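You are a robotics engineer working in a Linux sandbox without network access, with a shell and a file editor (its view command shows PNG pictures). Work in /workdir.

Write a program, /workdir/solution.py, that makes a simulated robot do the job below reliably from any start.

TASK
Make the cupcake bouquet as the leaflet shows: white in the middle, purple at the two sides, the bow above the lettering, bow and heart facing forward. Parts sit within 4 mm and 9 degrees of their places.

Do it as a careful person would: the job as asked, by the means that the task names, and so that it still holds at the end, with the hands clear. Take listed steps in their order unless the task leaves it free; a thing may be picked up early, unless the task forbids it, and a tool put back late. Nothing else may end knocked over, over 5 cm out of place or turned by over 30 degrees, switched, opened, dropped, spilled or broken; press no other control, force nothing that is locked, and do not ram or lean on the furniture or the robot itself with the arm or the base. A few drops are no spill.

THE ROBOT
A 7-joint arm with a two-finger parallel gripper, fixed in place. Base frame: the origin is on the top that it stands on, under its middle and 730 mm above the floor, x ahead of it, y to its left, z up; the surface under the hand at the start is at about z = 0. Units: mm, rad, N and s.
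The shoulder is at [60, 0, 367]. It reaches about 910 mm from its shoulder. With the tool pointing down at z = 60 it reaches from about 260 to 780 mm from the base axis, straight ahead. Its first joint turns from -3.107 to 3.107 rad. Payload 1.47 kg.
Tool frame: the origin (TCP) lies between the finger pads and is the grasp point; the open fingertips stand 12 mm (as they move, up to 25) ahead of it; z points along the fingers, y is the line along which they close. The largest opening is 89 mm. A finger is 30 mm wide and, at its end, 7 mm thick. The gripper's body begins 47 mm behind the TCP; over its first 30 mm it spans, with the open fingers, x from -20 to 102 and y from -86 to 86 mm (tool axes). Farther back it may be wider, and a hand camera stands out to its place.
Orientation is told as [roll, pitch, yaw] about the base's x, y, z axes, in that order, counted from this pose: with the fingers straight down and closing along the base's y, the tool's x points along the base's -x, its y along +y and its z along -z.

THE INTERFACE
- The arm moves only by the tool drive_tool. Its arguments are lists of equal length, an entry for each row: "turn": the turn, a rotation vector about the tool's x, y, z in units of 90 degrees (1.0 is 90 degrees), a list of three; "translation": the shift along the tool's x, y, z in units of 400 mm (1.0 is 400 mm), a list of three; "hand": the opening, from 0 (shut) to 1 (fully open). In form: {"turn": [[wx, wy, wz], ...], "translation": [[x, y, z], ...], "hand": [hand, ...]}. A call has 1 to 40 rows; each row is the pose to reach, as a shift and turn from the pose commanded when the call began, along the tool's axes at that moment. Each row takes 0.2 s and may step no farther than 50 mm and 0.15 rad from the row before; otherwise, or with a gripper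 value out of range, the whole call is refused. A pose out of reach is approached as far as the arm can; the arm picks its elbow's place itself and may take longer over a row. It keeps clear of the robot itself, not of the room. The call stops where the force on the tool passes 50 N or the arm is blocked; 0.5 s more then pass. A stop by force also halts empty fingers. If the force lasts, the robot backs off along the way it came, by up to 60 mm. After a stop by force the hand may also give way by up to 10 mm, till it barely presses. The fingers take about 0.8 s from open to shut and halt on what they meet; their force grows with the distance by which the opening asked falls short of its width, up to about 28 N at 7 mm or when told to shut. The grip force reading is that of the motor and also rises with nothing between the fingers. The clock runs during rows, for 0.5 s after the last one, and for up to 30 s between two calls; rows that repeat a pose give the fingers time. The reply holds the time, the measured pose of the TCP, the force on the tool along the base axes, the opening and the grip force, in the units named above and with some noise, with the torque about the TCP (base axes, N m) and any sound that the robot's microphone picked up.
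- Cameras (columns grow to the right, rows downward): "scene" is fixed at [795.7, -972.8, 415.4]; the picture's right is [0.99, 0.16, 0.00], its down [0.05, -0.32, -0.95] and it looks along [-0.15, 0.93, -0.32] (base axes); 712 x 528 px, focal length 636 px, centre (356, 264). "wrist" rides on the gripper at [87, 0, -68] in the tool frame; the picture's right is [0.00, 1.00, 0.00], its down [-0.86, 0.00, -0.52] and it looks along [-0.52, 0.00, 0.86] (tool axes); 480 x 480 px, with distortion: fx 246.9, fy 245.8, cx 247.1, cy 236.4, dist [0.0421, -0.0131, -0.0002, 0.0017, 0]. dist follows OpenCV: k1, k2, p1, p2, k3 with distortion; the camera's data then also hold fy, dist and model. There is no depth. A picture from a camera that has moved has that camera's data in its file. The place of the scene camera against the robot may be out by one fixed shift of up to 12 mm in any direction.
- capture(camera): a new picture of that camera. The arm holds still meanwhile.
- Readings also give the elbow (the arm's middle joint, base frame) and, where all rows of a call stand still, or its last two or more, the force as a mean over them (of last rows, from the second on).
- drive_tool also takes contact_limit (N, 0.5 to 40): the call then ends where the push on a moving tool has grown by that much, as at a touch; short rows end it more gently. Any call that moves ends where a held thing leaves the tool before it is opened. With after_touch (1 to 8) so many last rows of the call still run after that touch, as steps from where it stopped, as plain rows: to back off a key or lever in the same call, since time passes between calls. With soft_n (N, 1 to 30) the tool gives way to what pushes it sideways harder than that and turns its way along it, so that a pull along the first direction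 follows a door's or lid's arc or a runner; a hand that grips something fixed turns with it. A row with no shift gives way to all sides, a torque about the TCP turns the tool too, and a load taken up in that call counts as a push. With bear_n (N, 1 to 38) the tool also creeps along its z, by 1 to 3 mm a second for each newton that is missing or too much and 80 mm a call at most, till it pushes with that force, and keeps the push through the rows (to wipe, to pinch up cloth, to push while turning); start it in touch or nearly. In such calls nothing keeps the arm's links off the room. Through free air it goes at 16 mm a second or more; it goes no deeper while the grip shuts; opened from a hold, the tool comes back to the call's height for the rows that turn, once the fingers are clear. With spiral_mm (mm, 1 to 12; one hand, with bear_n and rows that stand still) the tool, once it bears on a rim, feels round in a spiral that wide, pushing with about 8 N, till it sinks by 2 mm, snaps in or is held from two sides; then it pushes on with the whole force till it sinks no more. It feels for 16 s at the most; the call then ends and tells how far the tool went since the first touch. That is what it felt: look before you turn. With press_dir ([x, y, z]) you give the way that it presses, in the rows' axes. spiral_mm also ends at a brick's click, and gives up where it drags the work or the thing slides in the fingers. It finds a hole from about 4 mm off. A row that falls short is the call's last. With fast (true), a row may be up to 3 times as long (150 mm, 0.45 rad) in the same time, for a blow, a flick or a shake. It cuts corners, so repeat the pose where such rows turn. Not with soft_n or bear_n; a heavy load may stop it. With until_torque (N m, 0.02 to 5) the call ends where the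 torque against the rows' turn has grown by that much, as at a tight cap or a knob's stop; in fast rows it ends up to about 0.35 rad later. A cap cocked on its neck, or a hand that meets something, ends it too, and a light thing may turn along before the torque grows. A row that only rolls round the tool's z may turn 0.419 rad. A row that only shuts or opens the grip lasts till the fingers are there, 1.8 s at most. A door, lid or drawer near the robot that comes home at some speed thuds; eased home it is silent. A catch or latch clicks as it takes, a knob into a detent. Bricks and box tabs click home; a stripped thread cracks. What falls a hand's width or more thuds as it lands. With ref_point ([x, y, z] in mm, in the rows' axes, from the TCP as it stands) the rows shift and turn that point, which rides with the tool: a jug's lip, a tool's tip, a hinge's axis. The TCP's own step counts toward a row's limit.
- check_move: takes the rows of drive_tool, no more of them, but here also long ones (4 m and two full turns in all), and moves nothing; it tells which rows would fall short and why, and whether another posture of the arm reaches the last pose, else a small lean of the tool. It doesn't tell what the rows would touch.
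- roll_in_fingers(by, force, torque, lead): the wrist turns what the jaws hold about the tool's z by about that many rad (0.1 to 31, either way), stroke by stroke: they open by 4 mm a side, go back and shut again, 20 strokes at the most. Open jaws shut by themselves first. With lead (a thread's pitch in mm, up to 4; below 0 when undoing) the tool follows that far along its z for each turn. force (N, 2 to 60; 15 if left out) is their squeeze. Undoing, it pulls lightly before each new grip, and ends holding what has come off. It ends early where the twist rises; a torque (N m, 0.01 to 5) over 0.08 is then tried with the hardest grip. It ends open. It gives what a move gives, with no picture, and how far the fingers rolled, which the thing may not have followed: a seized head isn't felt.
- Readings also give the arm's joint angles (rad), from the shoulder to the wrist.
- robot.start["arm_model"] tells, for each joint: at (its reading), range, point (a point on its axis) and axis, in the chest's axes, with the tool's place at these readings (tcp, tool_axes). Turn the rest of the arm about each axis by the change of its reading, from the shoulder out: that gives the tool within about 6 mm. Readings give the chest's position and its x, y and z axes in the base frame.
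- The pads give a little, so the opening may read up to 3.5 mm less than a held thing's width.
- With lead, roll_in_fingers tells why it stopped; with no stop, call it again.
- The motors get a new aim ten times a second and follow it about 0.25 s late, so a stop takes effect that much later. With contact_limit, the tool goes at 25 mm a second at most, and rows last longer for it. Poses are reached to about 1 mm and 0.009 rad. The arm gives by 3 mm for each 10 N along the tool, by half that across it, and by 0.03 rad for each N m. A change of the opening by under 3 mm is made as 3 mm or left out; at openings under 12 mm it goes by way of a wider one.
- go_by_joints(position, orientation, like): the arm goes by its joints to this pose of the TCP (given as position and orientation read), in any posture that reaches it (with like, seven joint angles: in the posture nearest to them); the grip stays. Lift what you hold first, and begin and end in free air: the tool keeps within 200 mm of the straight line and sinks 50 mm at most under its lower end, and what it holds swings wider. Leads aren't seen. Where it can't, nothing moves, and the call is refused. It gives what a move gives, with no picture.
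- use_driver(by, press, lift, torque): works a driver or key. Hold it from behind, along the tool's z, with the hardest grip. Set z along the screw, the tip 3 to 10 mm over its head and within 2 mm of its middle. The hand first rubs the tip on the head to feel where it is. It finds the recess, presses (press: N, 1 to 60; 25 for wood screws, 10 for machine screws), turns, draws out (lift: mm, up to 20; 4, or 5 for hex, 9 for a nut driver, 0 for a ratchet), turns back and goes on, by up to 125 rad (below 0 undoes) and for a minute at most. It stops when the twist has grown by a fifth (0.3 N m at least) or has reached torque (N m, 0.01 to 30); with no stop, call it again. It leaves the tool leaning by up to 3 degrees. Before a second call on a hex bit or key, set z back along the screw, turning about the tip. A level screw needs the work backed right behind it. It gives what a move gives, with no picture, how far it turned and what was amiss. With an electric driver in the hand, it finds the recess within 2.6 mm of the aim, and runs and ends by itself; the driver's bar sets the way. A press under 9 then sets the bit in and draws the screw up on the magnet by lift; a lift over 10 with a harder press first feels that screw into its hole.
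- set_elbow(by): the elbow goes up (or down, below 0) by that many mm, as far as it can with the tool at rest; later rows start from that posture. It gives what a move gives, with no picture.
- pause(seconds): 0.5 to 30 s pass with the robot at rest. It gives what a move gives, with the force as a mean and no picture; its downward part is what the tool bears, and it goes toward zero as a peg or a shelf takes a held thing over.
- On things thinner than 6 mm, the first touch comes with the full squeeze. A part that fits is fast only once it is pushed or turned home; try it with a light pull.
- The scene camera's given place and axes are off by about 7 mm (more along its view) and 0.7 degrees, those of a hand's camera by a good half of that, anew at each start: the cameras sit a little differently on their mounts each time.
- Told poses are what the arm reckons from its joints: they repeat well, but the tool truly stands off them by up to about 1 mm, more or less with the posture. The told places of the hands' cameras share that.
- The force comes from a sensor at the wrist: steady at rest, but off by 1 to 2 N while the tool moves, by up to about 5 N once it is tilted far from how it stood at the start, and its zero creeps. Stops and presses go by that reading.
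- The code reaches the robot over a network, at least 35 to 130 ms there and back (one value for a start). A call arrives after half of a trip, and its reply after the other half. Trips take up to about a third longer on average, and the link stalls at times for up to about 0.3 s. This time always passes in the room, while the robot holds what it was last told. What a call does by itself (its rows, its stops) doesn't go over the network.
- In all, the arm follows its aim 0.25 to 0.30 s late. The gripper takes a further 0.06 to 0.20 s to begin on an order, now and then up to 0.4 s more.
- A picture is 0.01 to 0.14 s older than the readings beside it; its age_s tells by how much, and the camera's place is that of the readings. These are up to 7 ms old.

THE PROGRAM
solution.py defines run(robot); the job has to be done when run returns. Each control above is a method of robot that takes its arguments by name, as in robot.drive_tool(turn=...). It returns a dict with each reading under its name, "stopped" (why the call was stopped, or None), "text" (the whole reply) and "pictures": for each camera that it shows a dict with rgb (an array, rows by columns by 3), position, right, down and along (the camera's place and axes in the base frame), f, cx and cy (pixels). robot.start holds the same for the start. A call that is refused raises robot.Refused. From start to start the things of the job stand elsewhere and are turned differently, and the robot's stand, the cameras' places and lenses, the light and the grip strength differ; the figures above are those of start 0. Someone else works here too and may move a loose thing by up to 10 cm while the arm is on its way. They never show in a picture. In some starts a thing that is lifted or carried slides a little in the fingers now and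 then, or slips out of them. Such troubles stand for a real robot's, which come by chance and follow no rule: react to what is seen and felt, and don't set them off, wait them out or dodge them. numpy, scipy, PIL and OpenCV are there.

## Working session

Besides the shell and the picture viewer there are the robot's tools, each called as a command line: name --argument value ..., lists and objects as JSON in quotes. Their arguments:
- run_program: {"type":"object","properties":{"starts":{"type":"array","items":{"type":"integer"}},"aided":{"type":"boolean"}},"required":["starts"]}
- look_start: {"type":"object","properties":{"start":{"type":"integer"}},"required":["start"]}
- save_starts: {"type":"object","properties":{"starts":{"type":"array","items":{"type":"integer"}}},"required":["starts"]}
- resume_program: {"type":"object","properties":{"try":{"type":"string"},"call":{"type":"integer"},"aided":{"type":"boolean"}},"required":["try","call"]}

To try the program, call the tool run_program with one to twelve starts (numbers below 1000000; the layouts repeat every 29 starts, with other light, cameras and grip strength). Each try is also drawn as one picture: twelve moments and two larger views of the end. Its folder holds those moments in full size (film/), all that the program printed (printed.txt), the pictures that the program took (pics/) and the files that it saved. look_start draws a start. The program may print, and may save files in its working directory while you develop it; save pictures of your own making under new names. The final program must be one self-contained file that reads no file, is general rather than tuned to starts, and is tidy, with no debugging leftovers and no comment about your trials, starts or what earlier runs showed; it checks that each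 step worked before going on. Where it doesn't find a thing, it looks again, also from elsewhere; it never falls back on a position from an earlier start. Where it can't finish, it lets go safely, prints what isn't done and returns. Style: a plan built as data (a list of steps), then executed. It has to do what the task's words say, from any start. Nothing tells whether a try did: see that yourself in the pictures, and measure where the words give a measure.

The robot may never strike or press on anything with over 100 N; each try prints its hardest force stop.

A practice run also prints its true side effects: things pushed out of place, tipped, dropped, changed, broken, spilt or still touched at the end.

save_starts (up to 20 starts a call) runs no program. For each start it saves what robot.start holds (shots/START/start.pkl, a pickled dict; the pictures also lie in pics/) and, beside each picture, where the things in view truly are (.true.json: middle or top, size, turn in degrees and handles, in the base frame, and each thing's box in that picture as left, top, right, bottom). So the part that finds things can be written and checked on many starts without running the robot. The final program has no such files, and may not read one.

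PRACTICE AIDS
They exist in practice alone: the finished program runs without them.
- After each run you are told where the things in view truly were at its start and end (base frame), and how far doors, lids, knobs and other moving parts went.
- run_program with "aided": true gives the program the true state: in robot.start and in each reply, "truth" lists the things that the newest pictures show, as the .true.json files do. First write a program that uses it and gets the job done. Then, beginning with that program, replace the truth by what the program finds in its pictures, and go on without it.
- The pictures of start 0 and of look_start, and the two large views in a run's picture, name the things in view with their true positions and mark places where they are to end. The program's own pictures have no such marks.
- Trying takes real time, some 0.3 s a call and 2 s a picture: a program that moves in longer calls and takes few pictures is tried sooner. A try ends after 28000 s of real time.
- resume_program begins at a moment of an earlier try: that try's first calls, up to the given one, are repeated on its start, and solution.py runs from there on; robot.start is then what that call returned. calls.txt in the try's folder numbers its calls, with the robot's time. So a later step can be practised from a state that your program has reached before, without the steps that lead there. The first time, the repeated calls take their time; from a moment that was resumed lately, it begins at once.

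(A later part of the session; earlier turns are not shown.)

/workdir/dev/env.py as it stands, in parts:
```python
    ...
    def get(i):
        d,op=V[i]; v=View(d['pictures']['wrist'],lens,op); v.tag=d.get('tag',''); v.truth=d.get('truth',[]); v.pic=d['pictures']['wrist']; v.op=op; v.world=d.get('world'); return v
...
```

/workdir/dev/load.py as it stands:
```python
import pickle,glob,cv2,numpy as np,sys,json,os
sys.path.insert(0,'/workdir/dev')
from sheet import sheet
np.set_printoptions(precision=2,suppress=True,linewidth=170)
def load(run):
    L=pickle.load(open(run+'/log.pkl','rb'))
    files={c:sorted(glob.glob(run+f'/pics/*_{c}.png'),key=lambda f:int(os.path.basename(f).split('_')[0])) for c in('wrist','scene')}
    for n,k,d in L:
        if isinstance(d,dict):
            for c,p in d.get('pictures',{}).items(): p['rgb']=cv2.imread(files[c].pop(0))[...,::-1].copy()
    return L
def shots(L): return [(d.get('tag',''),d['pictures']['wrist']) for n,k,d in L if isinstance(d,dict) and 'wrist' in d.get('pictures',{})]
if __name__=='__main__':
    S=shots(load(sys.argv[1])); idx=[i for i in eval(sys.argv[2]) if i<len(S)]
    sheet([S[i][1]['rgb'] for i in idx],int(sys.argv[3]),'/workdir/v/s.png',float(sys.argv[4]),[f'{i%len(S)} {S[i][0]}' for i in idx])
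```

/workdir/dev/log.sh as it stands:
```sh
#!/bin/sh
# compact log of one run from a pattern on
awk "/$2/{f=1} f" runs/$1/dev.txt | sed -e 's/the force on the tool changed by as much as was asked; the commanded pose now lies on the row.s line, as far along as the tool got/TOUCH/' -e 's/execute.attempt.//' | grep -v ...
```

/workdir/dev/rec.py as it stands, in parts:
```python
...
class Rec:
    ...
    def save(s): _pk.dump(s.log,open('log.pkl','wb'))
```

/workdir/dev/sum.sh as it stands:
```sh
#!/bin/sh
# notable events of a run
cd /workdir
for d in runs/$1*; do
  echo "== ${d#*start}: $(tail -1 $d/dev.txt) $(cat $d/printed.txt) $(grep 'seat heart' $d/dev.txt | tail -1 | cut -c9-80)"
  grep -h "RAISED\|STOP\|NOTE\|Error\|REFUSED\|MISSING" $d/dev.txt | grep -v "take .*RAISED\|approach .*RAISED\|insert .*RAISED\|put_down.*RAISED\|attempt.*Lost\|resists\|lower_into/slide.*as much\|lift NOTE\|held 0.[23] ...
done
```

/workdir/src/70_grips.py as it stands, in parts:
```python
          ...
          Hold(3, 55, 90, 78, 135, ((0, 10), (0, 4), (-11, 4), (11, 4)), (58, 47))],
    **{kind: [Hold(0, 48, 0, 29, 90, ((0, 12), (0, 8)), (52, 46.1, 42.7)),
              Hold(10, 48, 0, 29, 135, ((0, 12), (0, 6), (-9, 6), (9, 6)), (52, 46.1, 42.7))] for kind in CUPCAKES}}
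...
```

```bash
cd /workdir && python3 - <<'E'
import pickle
L=pickle.load(open('runs/047_start76/log.pkl','rb'))
for i in list(range(343,368))+list(range(408,len(L))):
    nm,k,d=L[i]
    if nm!='capture' and isinstance(d,dict): print(i,nm,d['tag'][-35:],d['position'],d['opening'],d['grip_force'],d['force'],(d['stopped'] or '')[:30], d.get('sound') or '')
E
tail -2 runs/047_start76/calls.txt
```

```text
343 drive_tool te/attempt/fetch/take/approach/grip [455.1, -482.3, 209.7] 64.0 0.1 [-0.2, -0.4, 0.1]  
344 go_by_joints o_to_work/go/travel/<genexpr>/swing [103.5, -468.6, 178.0] 64.0 0.1 [-0.5, -0.5, 0.3]  
345 go_by_joints o_to_work/go/travel/<genexpr>/swing [-37.5, -203.2, 115.2] 64.0 0.1 [-0.3, -0.5, 0.6]  
347 drive_tool e/attempt/fetch/take/close_on/slide [-33.8, -197.8, 90.7] 64.0 0.1 [0.0, -0.5, 0.6]  
348 drive_tool e/attempt/fetch/take/close_on/slide [-24.0, -192.2, 49.2] 64.0 0.1 [-0.3, -0.9, 0.9]  
350 drive_tool e/attempt/fetch/take/close_on/slide [-24.0, -191.5, 49.0] 64.0 0.1 [0.1, -0.7, 0.6]  
351 drive_tool te/attempt/fetch/take/close_on/grip [-24.0, -191.5, 48.9] 51.9 0.1 [0.1, -0.7, 0.6]  
352 drive_tool te/attempt/fetch/take/close_on/grip [-24.2, -191.6, 49.5] 44.1 17.2 [0.2, 0.4, 6.9]  
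353 drive_tool te/attempt/fetch/take/close_on/grip [-24.4, -191.7, 48.6] 43.7 0.8 [-0.3, -0.5, 0.3] stopped in row 1: the held thi 
354 pause tch/take/close_on/await_steady_grip [-24.4, -191.7, 48.6] 43.7 1.0 [-0.3, -0.5, 0.3]  
355 pause tch/take/close_on/await_steady_grip [-24.4, -191.7, 48.6] 43.7 0.9 [-0.2, -0.4, 0.2]  
356 drive_tool e/attempt/fetch/take/withdraw/slide [-24.8, -191.3, 98.2] 43.7 0.7 [-0.2, -0.7, 0.2]  
358 go_by_joints o_to_work/go/travel/<genexpr>/swing [248.6, -396.8, 208.4] 43.7 1.6 [0.4, -0.7, 0.3]  
360 drive_tool execute/attempt/insert/slide [268.1, -407.2, 168.8] 43.7 0.7 [-0.2, -0.4, 0.0]  
362 drive_tool execute/attempt/insert/slide [271.2, -408.8, 160.8] 43.7 1.2 [0.0, -0.6, 0.4]  
363 drive_tool ute/attempt/insert/lower_into/slide [278.6, -410.9, 145.6] 43.7 1.3 [0.1, -0.7, 0.2]  
365 drive_tool execute/attempt/insert/release/grip [278.4, -411.0, 145.7] 57.3 0.1 [0.0, -0.7, 0.6]  
366 drive_tool ecute/attempt/insert/withdraw/slide [252.5, -400.4, 211.3] 57.3 0.1 [0.1, -1.1, 0.5]  
408 pause tch/take/close_on/await_steady_grip [117.2, -216.8, 49.6] 43.7 1.8 [-0.3, -0.8, 1.5]  
409 drive_tool e/attempt/fetch/take/withdraw/slide [117.5, -216.4, 99.2] 43.7 2.1 [-0.5, -0.6, -0.2]  
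411 go_by_joints o_to_work/go/travel/<genexpr>/swing [136.9, -292.4, 228.7] 43.7 1.7 [-0.2, -0.4, 0.1]  
412 go_by_joints o_to_work/go/travel/<genexpr>/swing [357.0, -440.6, 235.9] 43.7 1.9 [0.0, -0.9, -0.5]  
414 drive_tool execute/attempt/insert/slide [356.3, -440.7, 191.9] 43.7 1.8 [-0.5, -0.3, -0.1]  
416 drive_tool execute/attempt/insert/slide [356.8, -441.3, 184.5] 43.7 2.3 [0.1, -0.8, 0.0]  
417 drive_tool ute/attempt/insert/lower_into/slide [356.3, -441.2, 167.2] 43.7 1.6 [-0.4, -0.4, -0.2]  
419 drive_tool execute/attempt/insert/release/grip [356.3, -441.1, 167.3] 56.9 0.1 [-0.3, -0.5, 0.3]  
420 drive_tool ecute/attempt/insert/withdraw/slide [355.4, -441.0, 235.6] 57.3 0.1 [-0.4, -0.6, 0.1]  
422 drive_tool te/attempt/fetch/take/approach/grip [355.9, -441.0, 235.5] 28.1 0.1 [-0.4, -0.6, 0.1]  
423 go_by_joints o_to_work/go/travel/<genexpr>/swing [767.3, -304.5, 196.7] 28.1 0.1 [-0.1, -1.0, 0.8]  
425 drive_tool e/attempt/fetch/take/close_on/slide [781.1, -302.9, 174.1] 28.1 0.0 [-0.1, -0.5, 1.5]  
426 drive_tool e/attempt/fetch/take/close_on/slide [803.7, -301.6, 135.5] 28.1 0.0 [0.3, -0.3, 0.9]  
428 drive_tool te/attempt/fetch/take/close_on/grip [803.5, -301.8, 135.0] 15.2 0.1 [0.2, -0.2, 0.9]  
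429 drive_tool te/attempt/fetch/take/close_on/grip [803.5, -301.8, 135.0] 12.1 28.1 [0.3, -0.2, 1.0]  
430 pause tch/take/close_on/await_steady_grip [803.5, -301.8, 135.0] 12.1 28.2 [0.3, -0.1, 1.0]  
431 pause tch/take/close_on/await_steady_grip [803.5, -301.8, 135.0] 12.1 27.4 [0.2, -0.2, 0.9]  
432 drive_tool e/attempt/fetch/take/withdraw/slide [803.3, -302.0, 184.8] 12.1 27.9 [0.0, -0.7, 0.5]  
434 go_by_joints o_to_work/go/travel/<genexpr>/swing [730.6, -272.9, 316.4] 12.1 27.2 [0.0, -0.4, 0.8]  
435 go_by_joints o_to_work/go/travel/<genexpr>/swing [421.5, -435.8, 272.5] 12.1 27.9 [-0.1, -0.4, 0.0]  
437 drive_tool execute/attempt/insert/slide [420.5, -436.1, 236.9] 12.1 27.5 [-0.7, -0.4, 0.4]  
439 drive_tool execute/attempt/insert/slide [420.8, -436.0, 228.2] 12.1 28.1 [-0.5, -0.4, 0.2]  
440 drive_tool ute/attempt/insert/lower_into/slide [421.0, -435.7, 203.2] 12.1 27.7 [-0.7, 0.2, 2.6]  
442 drive_tool mpt/insert/lower_into/resists/slide [422.0, -435.5, 203.0] 12.1 28.0 [-1.8, -0.3, 1.1] stopped in row 7: the force on 
443 drive_tool mpt/insert/lower_into/resists/slide [421.7, -435.6, 203.0] 12.1 27.4 [-0.7, 0.3, 0.6]  
444 drive_tool execute/attempt/insert/release/grip [421.7, -435.7, 202.9] 20.7 0.1 [-0.3, -0.3, 0.3]  
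445 drive_tool ecute/attempt/insert/withdraw/slide [422.4, -436.0, 272.4] 20.7 0.0 [-0.7, -0.3, 0.6]  
447 drive_tool te/attempt/fetch/take/approach/grip [422.1, -436.0, 272.3] 30.0 0.1 [-0.6, -0.5, 0.4]  
448 go_by_joints o_to_work/go/travel/<genexpr>/swing [724.1, -298.9, 227.6] 30.0 0.0 [0.2, -0.6, 0.2]  
449 go_by_joints o_to_work/go/travel/<genexpr>/swing [725.4, -299.4, 169.5] 30.0 0.0 [0.1, -0.8, 0.7]  
451 drive_tool te/attempt/fetch/take/approach/grip [724.8, -299.0, 167.1] 30.0 0.0 [-0.1, -0.7, 0.5]  
452 go_by_joints o_to_work/go/travel/<genexpr>/swing [712.9, -305.7, 166.9] 30.0 0.1 [-0.2, -0.5, 0.8]  
454 drive_tool e/attempt/fetch/take/close_on/slide [719.6, -305.6, 142.0] 30.0 0.1 [0.2, -0.6, 0.8]  
455 drive_tool e/attempt/fetch/take/close_on/slide [731.0, -304.6, 98.5] 30.0 0.1 [0.1, -0.9, 0.8]  
457 drive_tool te/attempt/fetch/take/close_on/grip [731.1, -304.8, 98.1] 16.8 0.0 [-0.1, -0.6, 1.0]  
458 drive_tool te/attempt/fetch/take/close_on/grip [731.2, -304.8, 98.1] 14.0 28.3 [-0.1, -0.6, 1.0]  
459 pause tch/take/close_on/await_steady_grip [731.2, -304.8, 98.1] 14.0 27.4 [-0.1, -0.6, 0.9]  
460 pause tch/take/close_on/await_steady_grip [731.2, -304.8, 98.1] 14.0 28.0 [0.0, -0.7, 1.1]  
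461 drive_tool e/attempt/fetch/take/withdraw/slide [730.9, -304.5, 147.5] 14.0 28.2 [-0.2, -0.8, 0.4]  
464 go_by_joints ork/go/travel/<genexpr>/swing/swing [510.1, -450.3, 359.5] 14.0 28.0 [0.0, -0.9, 0.9]  
465 go_by_joints ork/go/travel/<genexpr>/swing/swing [298.8, -413.1, 487.9] 14.0 27.7 [0.0, -0.6, 0.8]  
466 go_by_joints o_to_work/go/travel/<genexpr>/swing [191.8, -462.0, 202.8] 14.0 28.1 [0.3, -0.8, 0.7]  
468 drive_tool execute/attempt/insert/slide [215.3, -458.4, 176.7] 14.0 28.0 [0.0, -0.6, 0.8]  
470 drive_tool execute/attempt/insert/slide [220.6, -458.5, 169.9] 14.0 27.9 [0.0, -0.7, 0.8]  
471 drive_tool ute/attempt/insert/lower_into/slide [234.8, -456.6, 148.7] 14.0 27.9 [-0.1, -0.7, 1.1]  
473 drive_tool mpt/insert/lower_into/resists/slide [234.8, -456.6, 148.7] 14.0 27.8 [-0.3, -0.8, 0.8] stopped in row 3: the force on 
474 drive_tool mpt/insert/lower_into/resists/slide [234.9, -456.6, 148.8] 14.0 28.3 [-0.3, -0.8, 0.8]  
475 drive_tool execute/attempt/insert/release/grip [234.9, -456.6, 148.7] 22.6 0.2 [0.3, -0.9, 1.1]  
476 drive_tool ecute/attempt/insert/withdraw/slide [196.3, -461.1, 204.9] 22.6 0.0 [0.1, -0.9, 0.8]  
478 go_by_joints /views_of/go/travel/<genexpr>/swing [368.1, -458.6, 257.0] 22.6 0.0 [-0.1, -0.9, 0.5]  
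480 go_by_joints /views_of/go/travel/<genexpr>/swing [366.3, -416.1, 256.5] 22.6 0.1 [-0.3, -0.9, 0.5]  
482 go_by_joints /views_of/go/travel/<genexpr>/swing [329.4, -439.7, 256.2] 22.6 0.0 [-0.2, -0.8, 0.2]  
484 go_by_joints tand_back/go/travel/<genexpr>/swing [279.5, -358.6, 440.1] 22.6 0.0 [-0.2, -0.9, 0.3]  
481 689.5 s capture
482 694.0 s go_by_joints
```

resume_program --try "047_start76" --call 480

```text
start 76: the program ran to its end; ended at 681 s after 1 calls; force stops 0; side effects: none; picture: runs/052_start76/film.png
truly, at the start (base frame, mm): bouquet pot middle [351.0, -438.0, 59.0], turned -83.0 degrees; green stem cup middle [797.0, -230.0, 27.0], turned 172.0 degrees; green stem cup middle [722.0, -264.0, 23.0], turned 92.0 degrees; green stem cup middle [665.0, -309.0, 29.0], turned -177.0 degrees; green stem cup middle [591.0, -239.0, 29.0], turned -177.0 degrees; green stem cup middle [521.0, -243.0, 29.0], turned -177.0 degrees; green stem cup middle [501.0, -410.0, 19.0], turned -78.0 degrees; green stem cup middle [562.0, -313.0, 27.0], turned 172.0 degrees; white rose cupcake middle [116.0, -212.0, 28.0], turned 80.0 degrees; purple rose cupcake middle [23.0, -325.0, 26.0], turned 96.0 degrees; pink rose cupcake middle [185.0, -224.0, 28.0], turned 174.0 degrees; pink rose cupcake middle [-22.0, -189.0, 28.0], turned -139.0 degrees; purple rose cupcake middle [173.0, -297.0, 28.0], turned -92.0 degrees; pink rose cupcake middle [47.0, -201.0, 28.0], turned -45.0 degrees; pink rose cupcake middle [136.0, -411.0, 24.0], turned -147.0 degrees; pink bow pick middle [734.0, -305.0, 55.0], turned -177.0 degrees
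truly, at the end (base frame, mm): bouquet pot middle [351.0, -439.0, 59.0], turned -83.0 degrees; green stem cup middle [301.0, -478.0, 99.0], turned 14.0 degrees; green stem cup middle [354.0, -438.0, 117.0], turned 5.0 degrees; green stem cup middle [415.0, -464.0, 99.0], turned -151.0 degrees; green stem cup middle [407.0, -398.0, 99.0], turned 101.0 degrees; green stem cup middle [346.0, -372.0, 99.0], turned 174.0 degrees; green stem cup middle [362.0, -504.0, 99.0], turned 3.0 degrees; green stem cup middle [293.0, -413.0, 99.0], turned 76.0 degrees; white rose cupcake middle [354.0, -437.0, 145.0], turned 102.0 degrees; purple rose cupcake middle [364.0, -518.0, 124.0], turned -116.0 degrees; pink rose cupcake middle [428.0, -469.0, 124.0], turned 48.0 degrees; pink rose cupcake middle [280.0, -408.0, 124.0], turned -58.0 degrees; purple rose cupcake middle [345.0, -359.0, 124.0], turned -64.0 degrees; pink rose cupcake middle [291.0, -487.0, 124.0], turned 62.0 degrees; pink rose cupcake middle [418.0, -390.0, 124.0], turned -80.0 degrees; pink bow pick middle [258.0, -451.0, 112.0], turned -83.0 degrees
```

```bash
cd /workdir && cat > dev/c4.py <<'E'
from env import *
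rows=[]
for run in sorted(sum([glob.glob('runs/'+a+'*') for a in sys.argv[1:]],[])):
    try: L=pickle.load(open(run+'/log.pkl','rb'))
    except Exception: continue
    cup=np.median([d['grip_force'] for nm,k,d in L if nm=='pause' and d['grip_force']>15] or [0])
    for i,(nm,k,d) in enumerate(L):
        if nm=='drive_tool' and isinstance(d,dict) and d['tag'].endswith('close_on/grip') and 42.5<k['hand'][-1]*89<43.5:
            j=i+1
            while L[j][0]=='pause': j+=1
            i0=i-1 if L[i-1][1]['hand'][-1]*89<50 else i
            f=[L[m][2]['grip_force'] for m in range(i0,j)]
            ch=j-i>3 or any(L[m][2]['stopped'] for m in range(i0,j)) or max(f)>5
            p=L[i0-1][2]; R=Rotation.from_euler('xyz',p['orientation']).as_matrix()@np.diag([-1,1,-1.])
            c=i
            while L[c][0]!='capture': c-=1
            T=[t for t in L[c][2].get('truth',[]) if 'cupcake' in t['name']]
            if not T: continue
            t=min(T,key=lambda t:np.linalg.norm(np.array(t['centre'])-p['position']))
            rel=(np.array(t['centre'])-p['position'])@R
            if np.linalg.norm(rel)>40: continue
            yaw=(t['yaw']-np.degrees(np.arctan2(R[1,1],R[0,1])))%180
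            rows.append((ch,np.degrees(np.arcsin(R[2,0])),*rel,yaw,t['centre'][2],t['tilt'],cup,k['hand'][-1]*89))
A=np.array(rows); np.save('/tmp/c4.npy',A); print(len(A),A[:,0].mean())
def tab(name,x,bins):
    b=np.digitize(x,bins); print(name,' '.join(f'{(bins[i-1] if i else "<")}:{A[b==i,0].mean():.2f}({(b==i).sum()})' for i in np.unique(b)))
tab('lean',A[:,1],[-37,-22,-7,7,22,37]); tab('x',A[:,2],[-6,-3,-1,1,3,6]); tab('|y|',abs(A[:,3]),[.5,1,1.5,2,3]); tab('z',A[:,4],[17,18,19,20,21,22])
tab('yaw',A[:,5],list(range(0,180,15))); tab('yaw90',A[:,5]%90,list(range(0,90,10))); tab('cz',A[:,6],[25,27.5]); tab('tilt',A[:,7],[2]); tab('str',A[:,8],[18,20,22,24]); tab('ask',A[:,9],[43])
E
sed -i '1a from scipy.spatial.transform import Rotation' dev/c4.py; python3 dev/c4.py 02 03 044 045 047
```

```text
471 0.35881104033970274
lean <:0.50(2) -37:0.36(67) -22:0.38(321) -7:0.25(63) 7:0.38(8) 22:0.00(3) 37:0.43(7)
x <:1.00(1) -6:0.40(5) -3:0.33(12) -1:0.32(75) 1:0.38(271) 3:0.32(107)
|y| <:0.35(225) 0.5:0.36(161) 1:0.41(70) 1.5:0.18(11) 2:0.25(4)
z <:0.43(56) 17:0.26(77) 18:0.44(121) 19:0.34(154) 20:0.32(57) 21:0.17(6)
yaw 0:0.29(41) 15:0.40(53) 30:0.44(41) 45:0.33(27) 60:0.36(28) 75:0.38(37) 90:0.22(55) 105:0.40(50) 120:0.43(44) 135:0.47(30) 150:0.19(26) 165:0.38(39)
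yaw90 0:0.24(58) 10:0.35(80) 20:0.38(61) 30:0.41(61) 40:0.46(39) 50:0.40(42) 60:0.31(36) 70:0.47(40) 80:0.26(54)
cz <:0.31(121) 25:0.43(35) 27.5:0.37(315)
tilt <:0.35(431) 2:0.45(40)
str <:0.27(175) 18:0.39(33) 20:0.33(135) 22:0.57(14) 24:0.49(114)
ask <:0.53(98) 43:0.31(373)
```

```bash
cd /workdir && sed -i 's/(52, 46.1, 42.7)/(52, 43.3)/g' src/70_grips.py && dev/sum.sh 047 150 | grep -v "close_on/grip stopped\|views_of/go" | sed -n '/== 77/,$p' | head -70; dev/log.sh 047_start71 "^c371" 70 170 | grep -v REFUSED
```

```text
== 77: real 959 cpu 89 calls 466 pics 145  heart back 3 score 0.69 tilt 0.1 0.4 [-0.3  -0.41 -0.02] 
c61 p24 sight [<stem cup [664.8 -22.2  28.5] t0.1> [V V]] RAISED Lost('the stem cup is not where it was')
== 78: real 1183 cpu 112 calls 561 pics 171  heart back 3 score 0.77 tilt 0.2 0.3 [-0.34 -0.08  0.26] 
235 STOP insert/hover_over/go_to_work/go/travel/<genexpr>/swing the held thing left the tool
267 STOP insert/put_down/let_down/slide stopped in row 35: TOUCH
c269 p83 attempt [pink cupcake@back left] RAISED Trouble('the pink cupcake needs another grip')
288 STOP insert/hover_over/go_to_work/go/travel/<genexpr>/swing the held thing left the tool
   held 0.02 42.5 0.1 [-6.71  0.08 -7.23] [-0.    0.02  0.  ] NOTE
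c289 p88 measure_held [] RAISED Lost('the pink cupcake is not where it was')
MISSING ['pink cupcake']
c330 p105 attempt [pink cupcake@back right] RAISED Trouble('the pink cupcake has shifted')
   held 0.72 43.7 2.7 [5.77 0.27 5.5 ] [ 0.01 33.44  0.22] NOTE
== 79: real 1106 cpu 101 calls 524 pics 151  heart back 3 score 0.68 tilt 1.7 1.7 [4.62 0.18 0.73] 
c47 p19 locate_seat [stem cup@right [V]] RAISED Lost('the pot is not where it was')
c353 p108 attempt [pink cupcake@front left] RAISED Trouble('the pink cupcake needs another grip')
391 REFUSED insert/hover_over/go_to_work/go/travel/<genexpr>/swing it found no way there; nothing moved [428. -23. 244.] [ 0.33 -0.24 -0.03  2.7   2.0
== 80: real 955 cpu 66 calls 471 pics 141  heart back 3 score 0.56 tilt 0.3 0.4 [-0.19 -0.12  0.24] 
   held 0.86 48.8 19.8 [ 3.09 -0.47 -3.89] [ 0.13 -1.99 -0.12] NOTE
136 REFUSED insert/hover_over/go_to_work/go/travel/<genexpr>/swing it found no way there; nothing moved [236. -47. 186.] [-0.58 -0.34 -0.03  2.84  0.3
297 REFUSED insert/hover_over/go_to_work/go/travel/<genexpr>/swing it found no way there; nothing moved [ 556. -195.  460.] [-0.16 -0.09  0.12  2.08  
== 81: real 926 cpu 94 calls 452 pics 137  heart back 3 score 0.68 tilt 0.4 0.7 [ 0.43 -0.09  0.15] 
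   held 0.71 43.2 2.0 [ 2.97  0.15 -1.47] [  0.09 -11.45  -0.05] NOTE
== 82: real 1017 cpu 106 calls 460 pics 137  heart back 3 score 0.76 tilt 1.5 1.6 [-2.66 -0.15 -0.42] 
c371 p114 sight [<white cupcake [  91.6 -267.6   32. ] t0.1> [V V]] RAISED Lost('the white cupcake is not where it was')
c373 p114 take [<white cupcake [  91.6 -267.6   32. ] t0.1> <functools._lru_cache_wrapper object at 0x7f545e304930>] RAISED Lost('the white cupcake is not where it was')
c373 p114 attempt [white cupcake@middle] RAISED Lost('the white cupcake is not where it was')
   on pot NOTE white cupcake 0.001527885481228299 [ -1.93   4.74 148.97] [-0.07 -0.03  1.  ]
c445 p128 find_missing [[  91.6  -267.6    31.97]] -> None (9.9s)
   grip cost 6.0 w 48 open 64 lean 15 [-1.33  0.14 -0.11  2.57  0.04  0.61  0.1 ]
c448 p129 sight [<white cupcake [ 102.8 -315.9   27.6] t0.0> [V]] -> 0.68 (0.1s)
c451 p130 sight [<white cupcake [ 102.6 -316.4   28.4] t0.1> [V V]] -> 0.63 (0.2s)
   held 0.63 43.2 2.1 [-0.49  0.47 -0.51] [ 0.05 -2.5  -0.01] 
   held 0.68 43.2 2.8 [-0.01  0.08 -0.01] [ 0.08 -0.29 -0.01] 
   pot 0.43 [ 0.36 -0.39 -0.08 -0.    0.   -0.09]
   held 0.50 43.2 2.3 [ 0.04 -0.02  0.05] [ 0.09 -0.26 -0.01] 
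   pot 0.38 [ 0.19 -0.08 -0.09 -0.01  0.01 -0.08]
   held 0.49 43.2 2.1 [0.01 0.13 0.01] [ 0.04 -0.27 -0.  ] 
c468 p134 insert [white cupcake@middle] -> True (1.6s)
   seat white cupcake middle 1 score 0.65 tilt 1.4 1.5 [-1.67  0.64  0.43] 
c469 p135 check_seat [white cupcake@middle [V]] -> None (0.0s)
   grip cost 1.2 w 12 open 28 lean -15 [-0.37  0.98 -0.01  0.99  0.14  0.94 -0.43]
c472 p136 sight [<heart [ 784.6 -253.8  128. ] t0.0> [V]] -> 0.91 (0.1s)
c475 p137 sight [<heart [ 785.  -254.1  128. ] t0.0> [V V]] -> 0.81 (0.2s)
   held 0.00 12.0 27.9 [0. 0. 0.] [-0. -0.  0.] 
   held 0.00 12.0 27.5 [0. 0. 0.] [ 0. -0. -0.] 
   pot 0.45 [ 0.15  0.32 -0.02 -0.    0.   -0.02]
   held 0.00 12.0 27.7 [0. 0. 0.] [ 0.  0. -0.] 
   pot 0.42 [-0.12  0.13  0.04 -0.01  0.    0.  ]
   held 0.00 12.0 28.4 [0. 0. 0.] [-0. -0.  0.] 
490 STOP insert/lower_into/resists/slide stopped in row 3: TOUCH None [0.5, -0.7, -0.3]
   tug 0.7585029952971123 True
c493 p141 insert [heart@back] -> True (0.3s)
   seat heart back 1 score 0.64 tilt 0.6 0.9 [-2.04 -0.33  1.03] 
c494 p142 check_seat [heart@back [V]] -> None (0.0s)
   grip cost 1.6 w 14 open 30 lean -0 [-0.4   1.01  0.05  0.96 -0.03  1.17 -0.36]
c497 p143 sight [<bow [ 709.8 -252.8   86. ] t0.0> [V]] -> 0.71 (0.1s)
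c500 p144 sight [<bow [ 709.8 -253.    86. ] t0.0> [V V]] -> 0.73 (0.2s)
   held 0.00 13.9 27.6 [0. 0. 0.] [-0. -0. -0.] 
   held 0.00 13.9 27.6 [0. 0. 0.] [-0.  0. -0.] 
   pot 0.37 [ 0.06 -0.16 -0.13  0.01  0.01 -0.02]
   held 0.00 13.9 27.6 [0. 0. 0.] [ 0. -0.  0.] 
```

```bash
cd /workdir && cat dev/s2.py; python3 dev/s2.py 047 | cut -c1-220 | head -40; cat src/30_shapes.py
```

```text
from env import *
# final truth of all parts in the true pot frame
CZ={'stem cup':18.5,'heart':68,'bow':46.5}
for run in sorted(glob.glob('runs/'+sys.argv[1]+'*')):
    L=pickle.load(open(run+'/log.pkl','rb')); print(run); got={}
    for i,(n,k,d) in enumerate(L):
        if not isinstance(d,dict): continue
        if 'world' in d: T=table_of(d['world'])
        pots=[t for t in d.get('truth',[]) if 'pot' in t['name']]
        if not pots or i<40: continue
        P=pose(np.r_[pots[0]['centre'][:2],0],T.pot.pose[:3,:3])@pose((0,3.25,0))
        for s in T.done:
            S=P@seat(s); c=Z*CZ.get(s.kind.name,24)
            for t in d['truth']:
                if ('cake' in t['name'])==('cake' in s.kind.name) and norm(apply(S,c)-t['centre'])<12: got[s]=f"{(apply(inv(S),t['centre'])-c).round(1)} t{t['tilt']} {t['foot_top_z']}"
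    print(untwist(inv(P)@T.pot.pose).round(3))
    for name in SOCKETS: print(f'{name:12}',*[got[s] for s in PLAN if s.socket==name and s in got])
runs/047_start71
[ 0.44  0.1   0.09 -0.    0.   -0.  ]
right        [-0.1  0.2  0.6] t26 [68.0, 131.0] [ 0.1 -2.7  0.8] t26 [92.0, 157.0]
back right   [ 0.8 -0.2  0.7] t26 [71.0, 127.0] [ 0.2 -2.7  0.7] t26 [90.0, 158.0]
back left    [-0.2 -0.4  0.6] t25 [69.0, 130.0] [ 0.  -2.6  0.4] t25 [91.0, 158.0]
left         [ 0.  -1.1  0.8] t26 [68.0, 131.0] [-0.6 -3.   0.5] t26 [88.0, 161.0]
front left   [-0.2 -0.9  0.9] t26 [71.0, 128.0] [-0.9 -3.5  0.9] t26 [87.0, 161.0]
front right  [-0.6 -0.5  0.8] t26 [72.0, 127.0] [-0.4 -2.5  0.6] t26 [89.0, 159.0]
middle       [-0.1  0.7  1. ] t0 [98.0, 135.0] [-2.   1.1  0.5] t0 [121.0, 169.0]
back        
front        [ 0.3 -1.6  0.7] t38 [71.0, 154.0]
runs/047_start72
[-0.36  0.07  0.36  0.    0.    0.  ]
right        [-0.1 -1.1  1.1] t26 [71.0, 128.0] [ 1.2 -2.5  0.6] t26 [91.0, 158.0]
back right   [ 0.3 -0.3  0.6] t25 [70.0, 129.0] [-0.5 -3.2  0.8] t25 [92.0, 157.0]
back left    [-0.  -0.2  0.5] t25 [70.0, 128.0] [ 0.4 -2.3  0.3] t25 [88.0, 161.0]
left         [ 0.6 -0.1  0.5] t26 [72.0, 127.0] [ 0.5 -2.9  0.5] t26 [88.0, 161.0]
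front left   [ 0.4 -1.   0.9] t25 [70.0, 128.0] [ 1.  -2.3  0.4] t26 [88.0, 161.0]
front right  [ 0.3 -0.3  0.8] t25 [70.0, 129.0] [-0.3 -2.5  0.6] t25 [88.0, 161.0]
middle       [ 0.4 -0.5  1. ] t0 [98.0, 135.0] [1.1 0.2 0.5] t0 [121.0, 169.0]
back        
front        [ 1.3 -1.6  0.8] t38 [71.0, 153.0]
runs/047_start73
[ 0.95 -0.16  0.33  0.    0.   -0.  ]
right        [-0.2 -1.1  0.9] t26 [72.0, 127.0] [-0.3 -3.3  0.7] t26 [89.0, 159.0]
back right   [-0.6 -0.6  0.6] t26 [68.0, 131.0] [-1.  -2.9  0.5] t26 [91.0, 157.0]
back left    [-0.1 -0.1  0.5] t25 [68.0, 130.0] [-0.5 -2.1  0.3] t26 [88.0, 160.0]
left         [ 0.3 -0.4  0.8] t26 [68.0, 131.0] [ 0.8 -3.1  0.9] t26 [89.0, 159.0]
front left   [ 0.2 -0.6  0.9] t26 [68.0, 131.0] [-0.1 -2.7  0.8] t26 [87.0, 161.0]
front right  [ 0.3 -0.8  0.9] t25 [69.0, 130.0] [-0.  -2.8  0.7] t25 [90.0, 159.0]
middle       [0.5 0.3 1. ] t0 [98.0, 135.0] [-0.2 -0.4  0.5] t0 [121.0, 169.0]
back        
front        [ 0.6 -1.7  0.9] t38 [71.0, 153.0]
runs/047_start74
[ 0.57  0.39 -0.02  0.    0.    0.  ]
right        [-0.9 -0.3  0.6] t25 [70.0, 129.0] [-0.1 -3.   0.6] t25 [89.0, 160.0]
back right   [-0.6 -0.9  0.9] t26 [67.0, 131.0] [-0.6 -2.6  0.6] t26 [88.0, 161.0]
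back left    [ 0.2 -0.   0.7] t25 [70.0, 129.0] [-1.2 -2.5  0.6] t25 [88.0, 160.0]
left         [-0.1 -0.3  0.7] t26 [68.0, 131.0] [-0.4 -2.   0.4] t26 [88.0, 161.0]
front left   [ 0.5 -1.   0.9] t26 [68.0, 131.0] [ 1.3 -3.5  0.9] t26 [89.0, 159.0]


# ---------------------------------------------------------------- shapes, made of convex parts

DIRECTIONS = np.array([Z, -Z] + [about(2, a) @ about(1, b) @ Z for a in around(24) for b in around(24)[1:12]])
FAR = 45.0  # clearances above this are not told apart


class Part:
    """A convex piece of a thing. The outlines of traced parts are sought in the pictures.

    A part of the colour 'hollow' is the dark mouth of an opening and is seen from one side only.
    """

    def __init__(self, points, colour=None, traced=True, facing=None, layer=0):
        self.points, self.colour, self.facing, self.layer = points, colour, facing, layer
        self.traced = traced and colour is not None
        self.centre = (points.min(0) + points.max(0)) / 2
        self.radius = norm(points - self.centre, axis=1).max()
        self.support = (points @ DIRECTIONS.T).max(0)

    def moved(self, t):
        facing = None if self.facing is None else t[:3, :3] @ self.facing
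        return Part(apply(t, self.points), self.colour, self.traced, facing, self.layer)


def lathe(*profile, sides=32):
    return np.array([(r * math.cos(a), r * math.sin(a), z) for r, z in profile for a in around(sides)])


def block(xs, ys, zs):
    return np.array(list(itertools.product(xs, ys, zs)), float)


def slab(outline, thickness, side=1, bevel=0):
    outline = np.array(outline, float)
    face = outline - unit(outline - outline.mean(0)) * bevel
    return np.array([(side * x, y * s, z) for ring, y in ((outline, thickness / 2 - bevel), (face, thickness / 2))
                     for x, z in ring for s in (1, -1)])


class Kind:
    """A sort of thing. Its frame has the origin at its foot and z along its axis."""

    def __init__(self, name, parts, middle):
        self.name, self.parts, self.middle = name, parts, np.array([0, 0, middle], float)
        self.radius = max(norm(p.points - self.middle, axis=1).max() for p in parts)


class Thing:
    def __init__(self, kind, at):
        self.kind, self.pose = kind, at

    @property
    def middle(self):
        return apply(self.pose, self.kind.middle)

    @property
    def axis(self):
        return self.pose[:3, 2]

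    @property
    def tilt(self):
        return angle_between(self.axis, Z)


def socket(azimuth, radius, height, tilt):
    """The frame of a socket's mouth on the pot, whose lettering faces -y."""
    return turn(2, (azimuth + 90) * DEG) @ pose((0, -radius, height), about(0, tilt * DEG))


ROUND_SOCKETS = {'right': socket(0, 66.2, 99.9, 24), 'back right': socket(60, 66.2, 99.9, 24),
                 'back left': socket(120, 66.2, 99.9, 24), 'left': socket(180, 66.2, 99.9, 24),
                 'front left': socket(240, 66.2, 99.9, 24), 'front right': socket(300, 66.2, 99.9, 24),
                 'middle': socket(0, 0, 117.5, 0)}
SQUARE_SOCKETS = {'back': socket(90, 66.8, 96.9, 0), 'front': socket(270, 81.4, 92.3, 35)}
SOCKETS = {**ROUND_SOCKETS, **SQUARE_SOCKETS}


def pot_parts():
    parts = [Part(lathe((66, 0), (81, 62), (81, 69))),
             Part(lathe((74.7, 69.0), (56, 80), (38, 87), (19, 91.5), sides=64), 'olive', layer=-20)]
    for name, mouth in SOCKETS.items():
        if name in ROUND_SOCKETS:
            tube, hole = lathe((8.5, -24), (8.5, 0)), lathe((4.6, -2.7))
        else:
            tube, hole = block((-6.5, 6.5), (-6.5, 6.5), (-25, 0)), block((-3.25, 3.25), (-3.25, 3.25), [-2.2])
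        parts += [Part(apply(mouth, tube), 'green', traced=False),
                  Part(apply(mouth, hole), 'hollow', facing=mouth[:3, 2])]
    return parts


def cupcake(colour):
    return Kind(colour + ' cupcake', [Part(lathe((17.5, 0), (24.4, 27), (23.4, 30)), 'golden'),
                                      Part(lathe((23.2, 32.4), (23.6, 34.2), (21.6, 40), (12, 46)), colour)], 28)


@functools.cache
def as_seated(kind):
    """What shows of a part in its place: a cupcake's foot is hidden, and its foil case mirrors the cup."""
    if kind not in CUPCAKES:
        return kind
    case, cake = lathe((20.3, 11), (23.9, 25)), lathe((23.9, 25), (24.4, 27), (23.4, 30))
    return Kind(kind.name, [Part(case), Part(cake, 'golden'), kind.parts[1]], 28)


def shaft(length):
    return Part(block((-2.8, 2.8), (-2.8, 2.8), (0, length)), 'white')


HEART_LOBE = [(0, 92.6), (22.3, 115), (24.7, 122.6), (22.2, 129.6), (17.5, 133.1), (12.2, 134.6), (6.5, 132.4), (0, 127)]
BOW_WING = [(2.8, 74.5), (21.8, 65.6), (27, 70), (27.1, 88), (22.7, 90.8), (3.3, 82.4)]
BOW_KNOT = [(x, z) for x in (-5.2, 5.2) for z in (71.6, 83.4)]
BOW_TAIL = [(1.7, 73), (6.3, 54.5), (16.4, 55.1), (5.7, 73.4)]
SHEET = pose((0, -96, 0), about(0, 59 * DEG))
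POSTS = [(x, y) for x in (-70, 0, 70, 140) for y in (-37, 37)] + [(-145, 37)]

POT = Kind('pot', pot_parts(), 80)
CUP = Kind('stem cup', [Part(lathe((4, 0), (4, 20)), 'green'), Part(lathe((24.8, 20.2), (25.1, 36.2)), 'green'),
                        Part(lathe((22.6, 36.2)), 'hollow', facing=Z)], 28.5)
CUPCAKES = WHITE, PINK, PURPLE = cupcake('white'), cupcake('pink'), cupcake('purple')
HEART = Kind('heart', [shaft(94)] + [Part(slab(HEART_LOBE, 12, side), 'red') for side in (1, -1)], 120)
BOW = Kind('bow', [shaft(72), Part(slab(BOW_KNOT, 13.4, bevel=2.2), 'pink')]
           + [Part(points, 'pink') for side in (1, -1)
              for points in (slab(BOW_WING, 11.4, side, 2.2), slab(BOW_TAIL, 2.8, side))], 78)
PICKS = HEART, BOW
BULK = {CUP: [(6, 7), (28, 27)], HEART: [(5, 6), (30, 8), (55, 8), (80, 10), (115, 29)],  # balls: height, radius
        BOW: [(5, 6), (30, 8), (77, 31)], **{kind: [(14, 23), (28, 26)] for kind in CUPCAKES}}
RACK = Kind('rack', [Part(block((-170, 170), (-70, 70), (0, 8)), 'wood', layer=-200)]
            + [Part(lathe((10, 8), (10, 30), sides=12) + (x, y, 0), 'wood', traced=False) for x, y in POSTS], 8)
LEAFLET = Kind('leaflet', [Part(np.r_[apply(SHEET, block((-218, 218), (-4, 310), (0, 6))),
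                                      block((-218, 218), [102], [0])], layer=-40)], 130)
FINGERS = Kind('fingers', [part for s in (1, -1) for part in (
    Part(block((-14.8, 14.8), (s * 44.4, s * 52), (-12, 12.1)), 'black'),
    Part(block((-20, 20), (s * 41, s * 65), (-28, -8)), layer=100))], 0)
STAND = Thing(Kind('stand', [Part(points) for points in (
    block((-130, 141), (-126, 216), (85, 119)), lathe((112, 0), (112, 85)),
    lathe((64, 119), (52, 300)) + (60, 0, 0), lathe((80, 300), (80, 430)) + (60, 0, 0),
    lathe((32, 119), (32, 1500)) + (-100, 170, 0))], 200), np.eye(4))


def clearance(centres, radii, things):
    """The least gap between balls (..., k) and the table or any of the things."""
    radii = np.broadcast_to(radii, centres.shape[:-1]).ravel()
    flat = centres.reshape(-1, 3)
    gap = np.minimum(flat[:, 2] - radii, FAR)
    for thing in things:
        near = np.flatnonzero(norm(flat - thing.middle, axis=1) - radii - thing.kind.radius < gap)
        local = apply(inv(thing.pose), flat[near])
        for part in thing.kind.parts:
            close = norm(local - part.centre, axis=1) - radii[near] - part.radius < gap[near]
            if part.facing is None and close.any():
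                i = near[close]
                gap[i] = np.minimum(gap[i], (local[close] @ DIRECTIONS.T - part.support).max(1) - radii[i])
    return gap.reshape(centres.shape[:-1]).min(-1)
```

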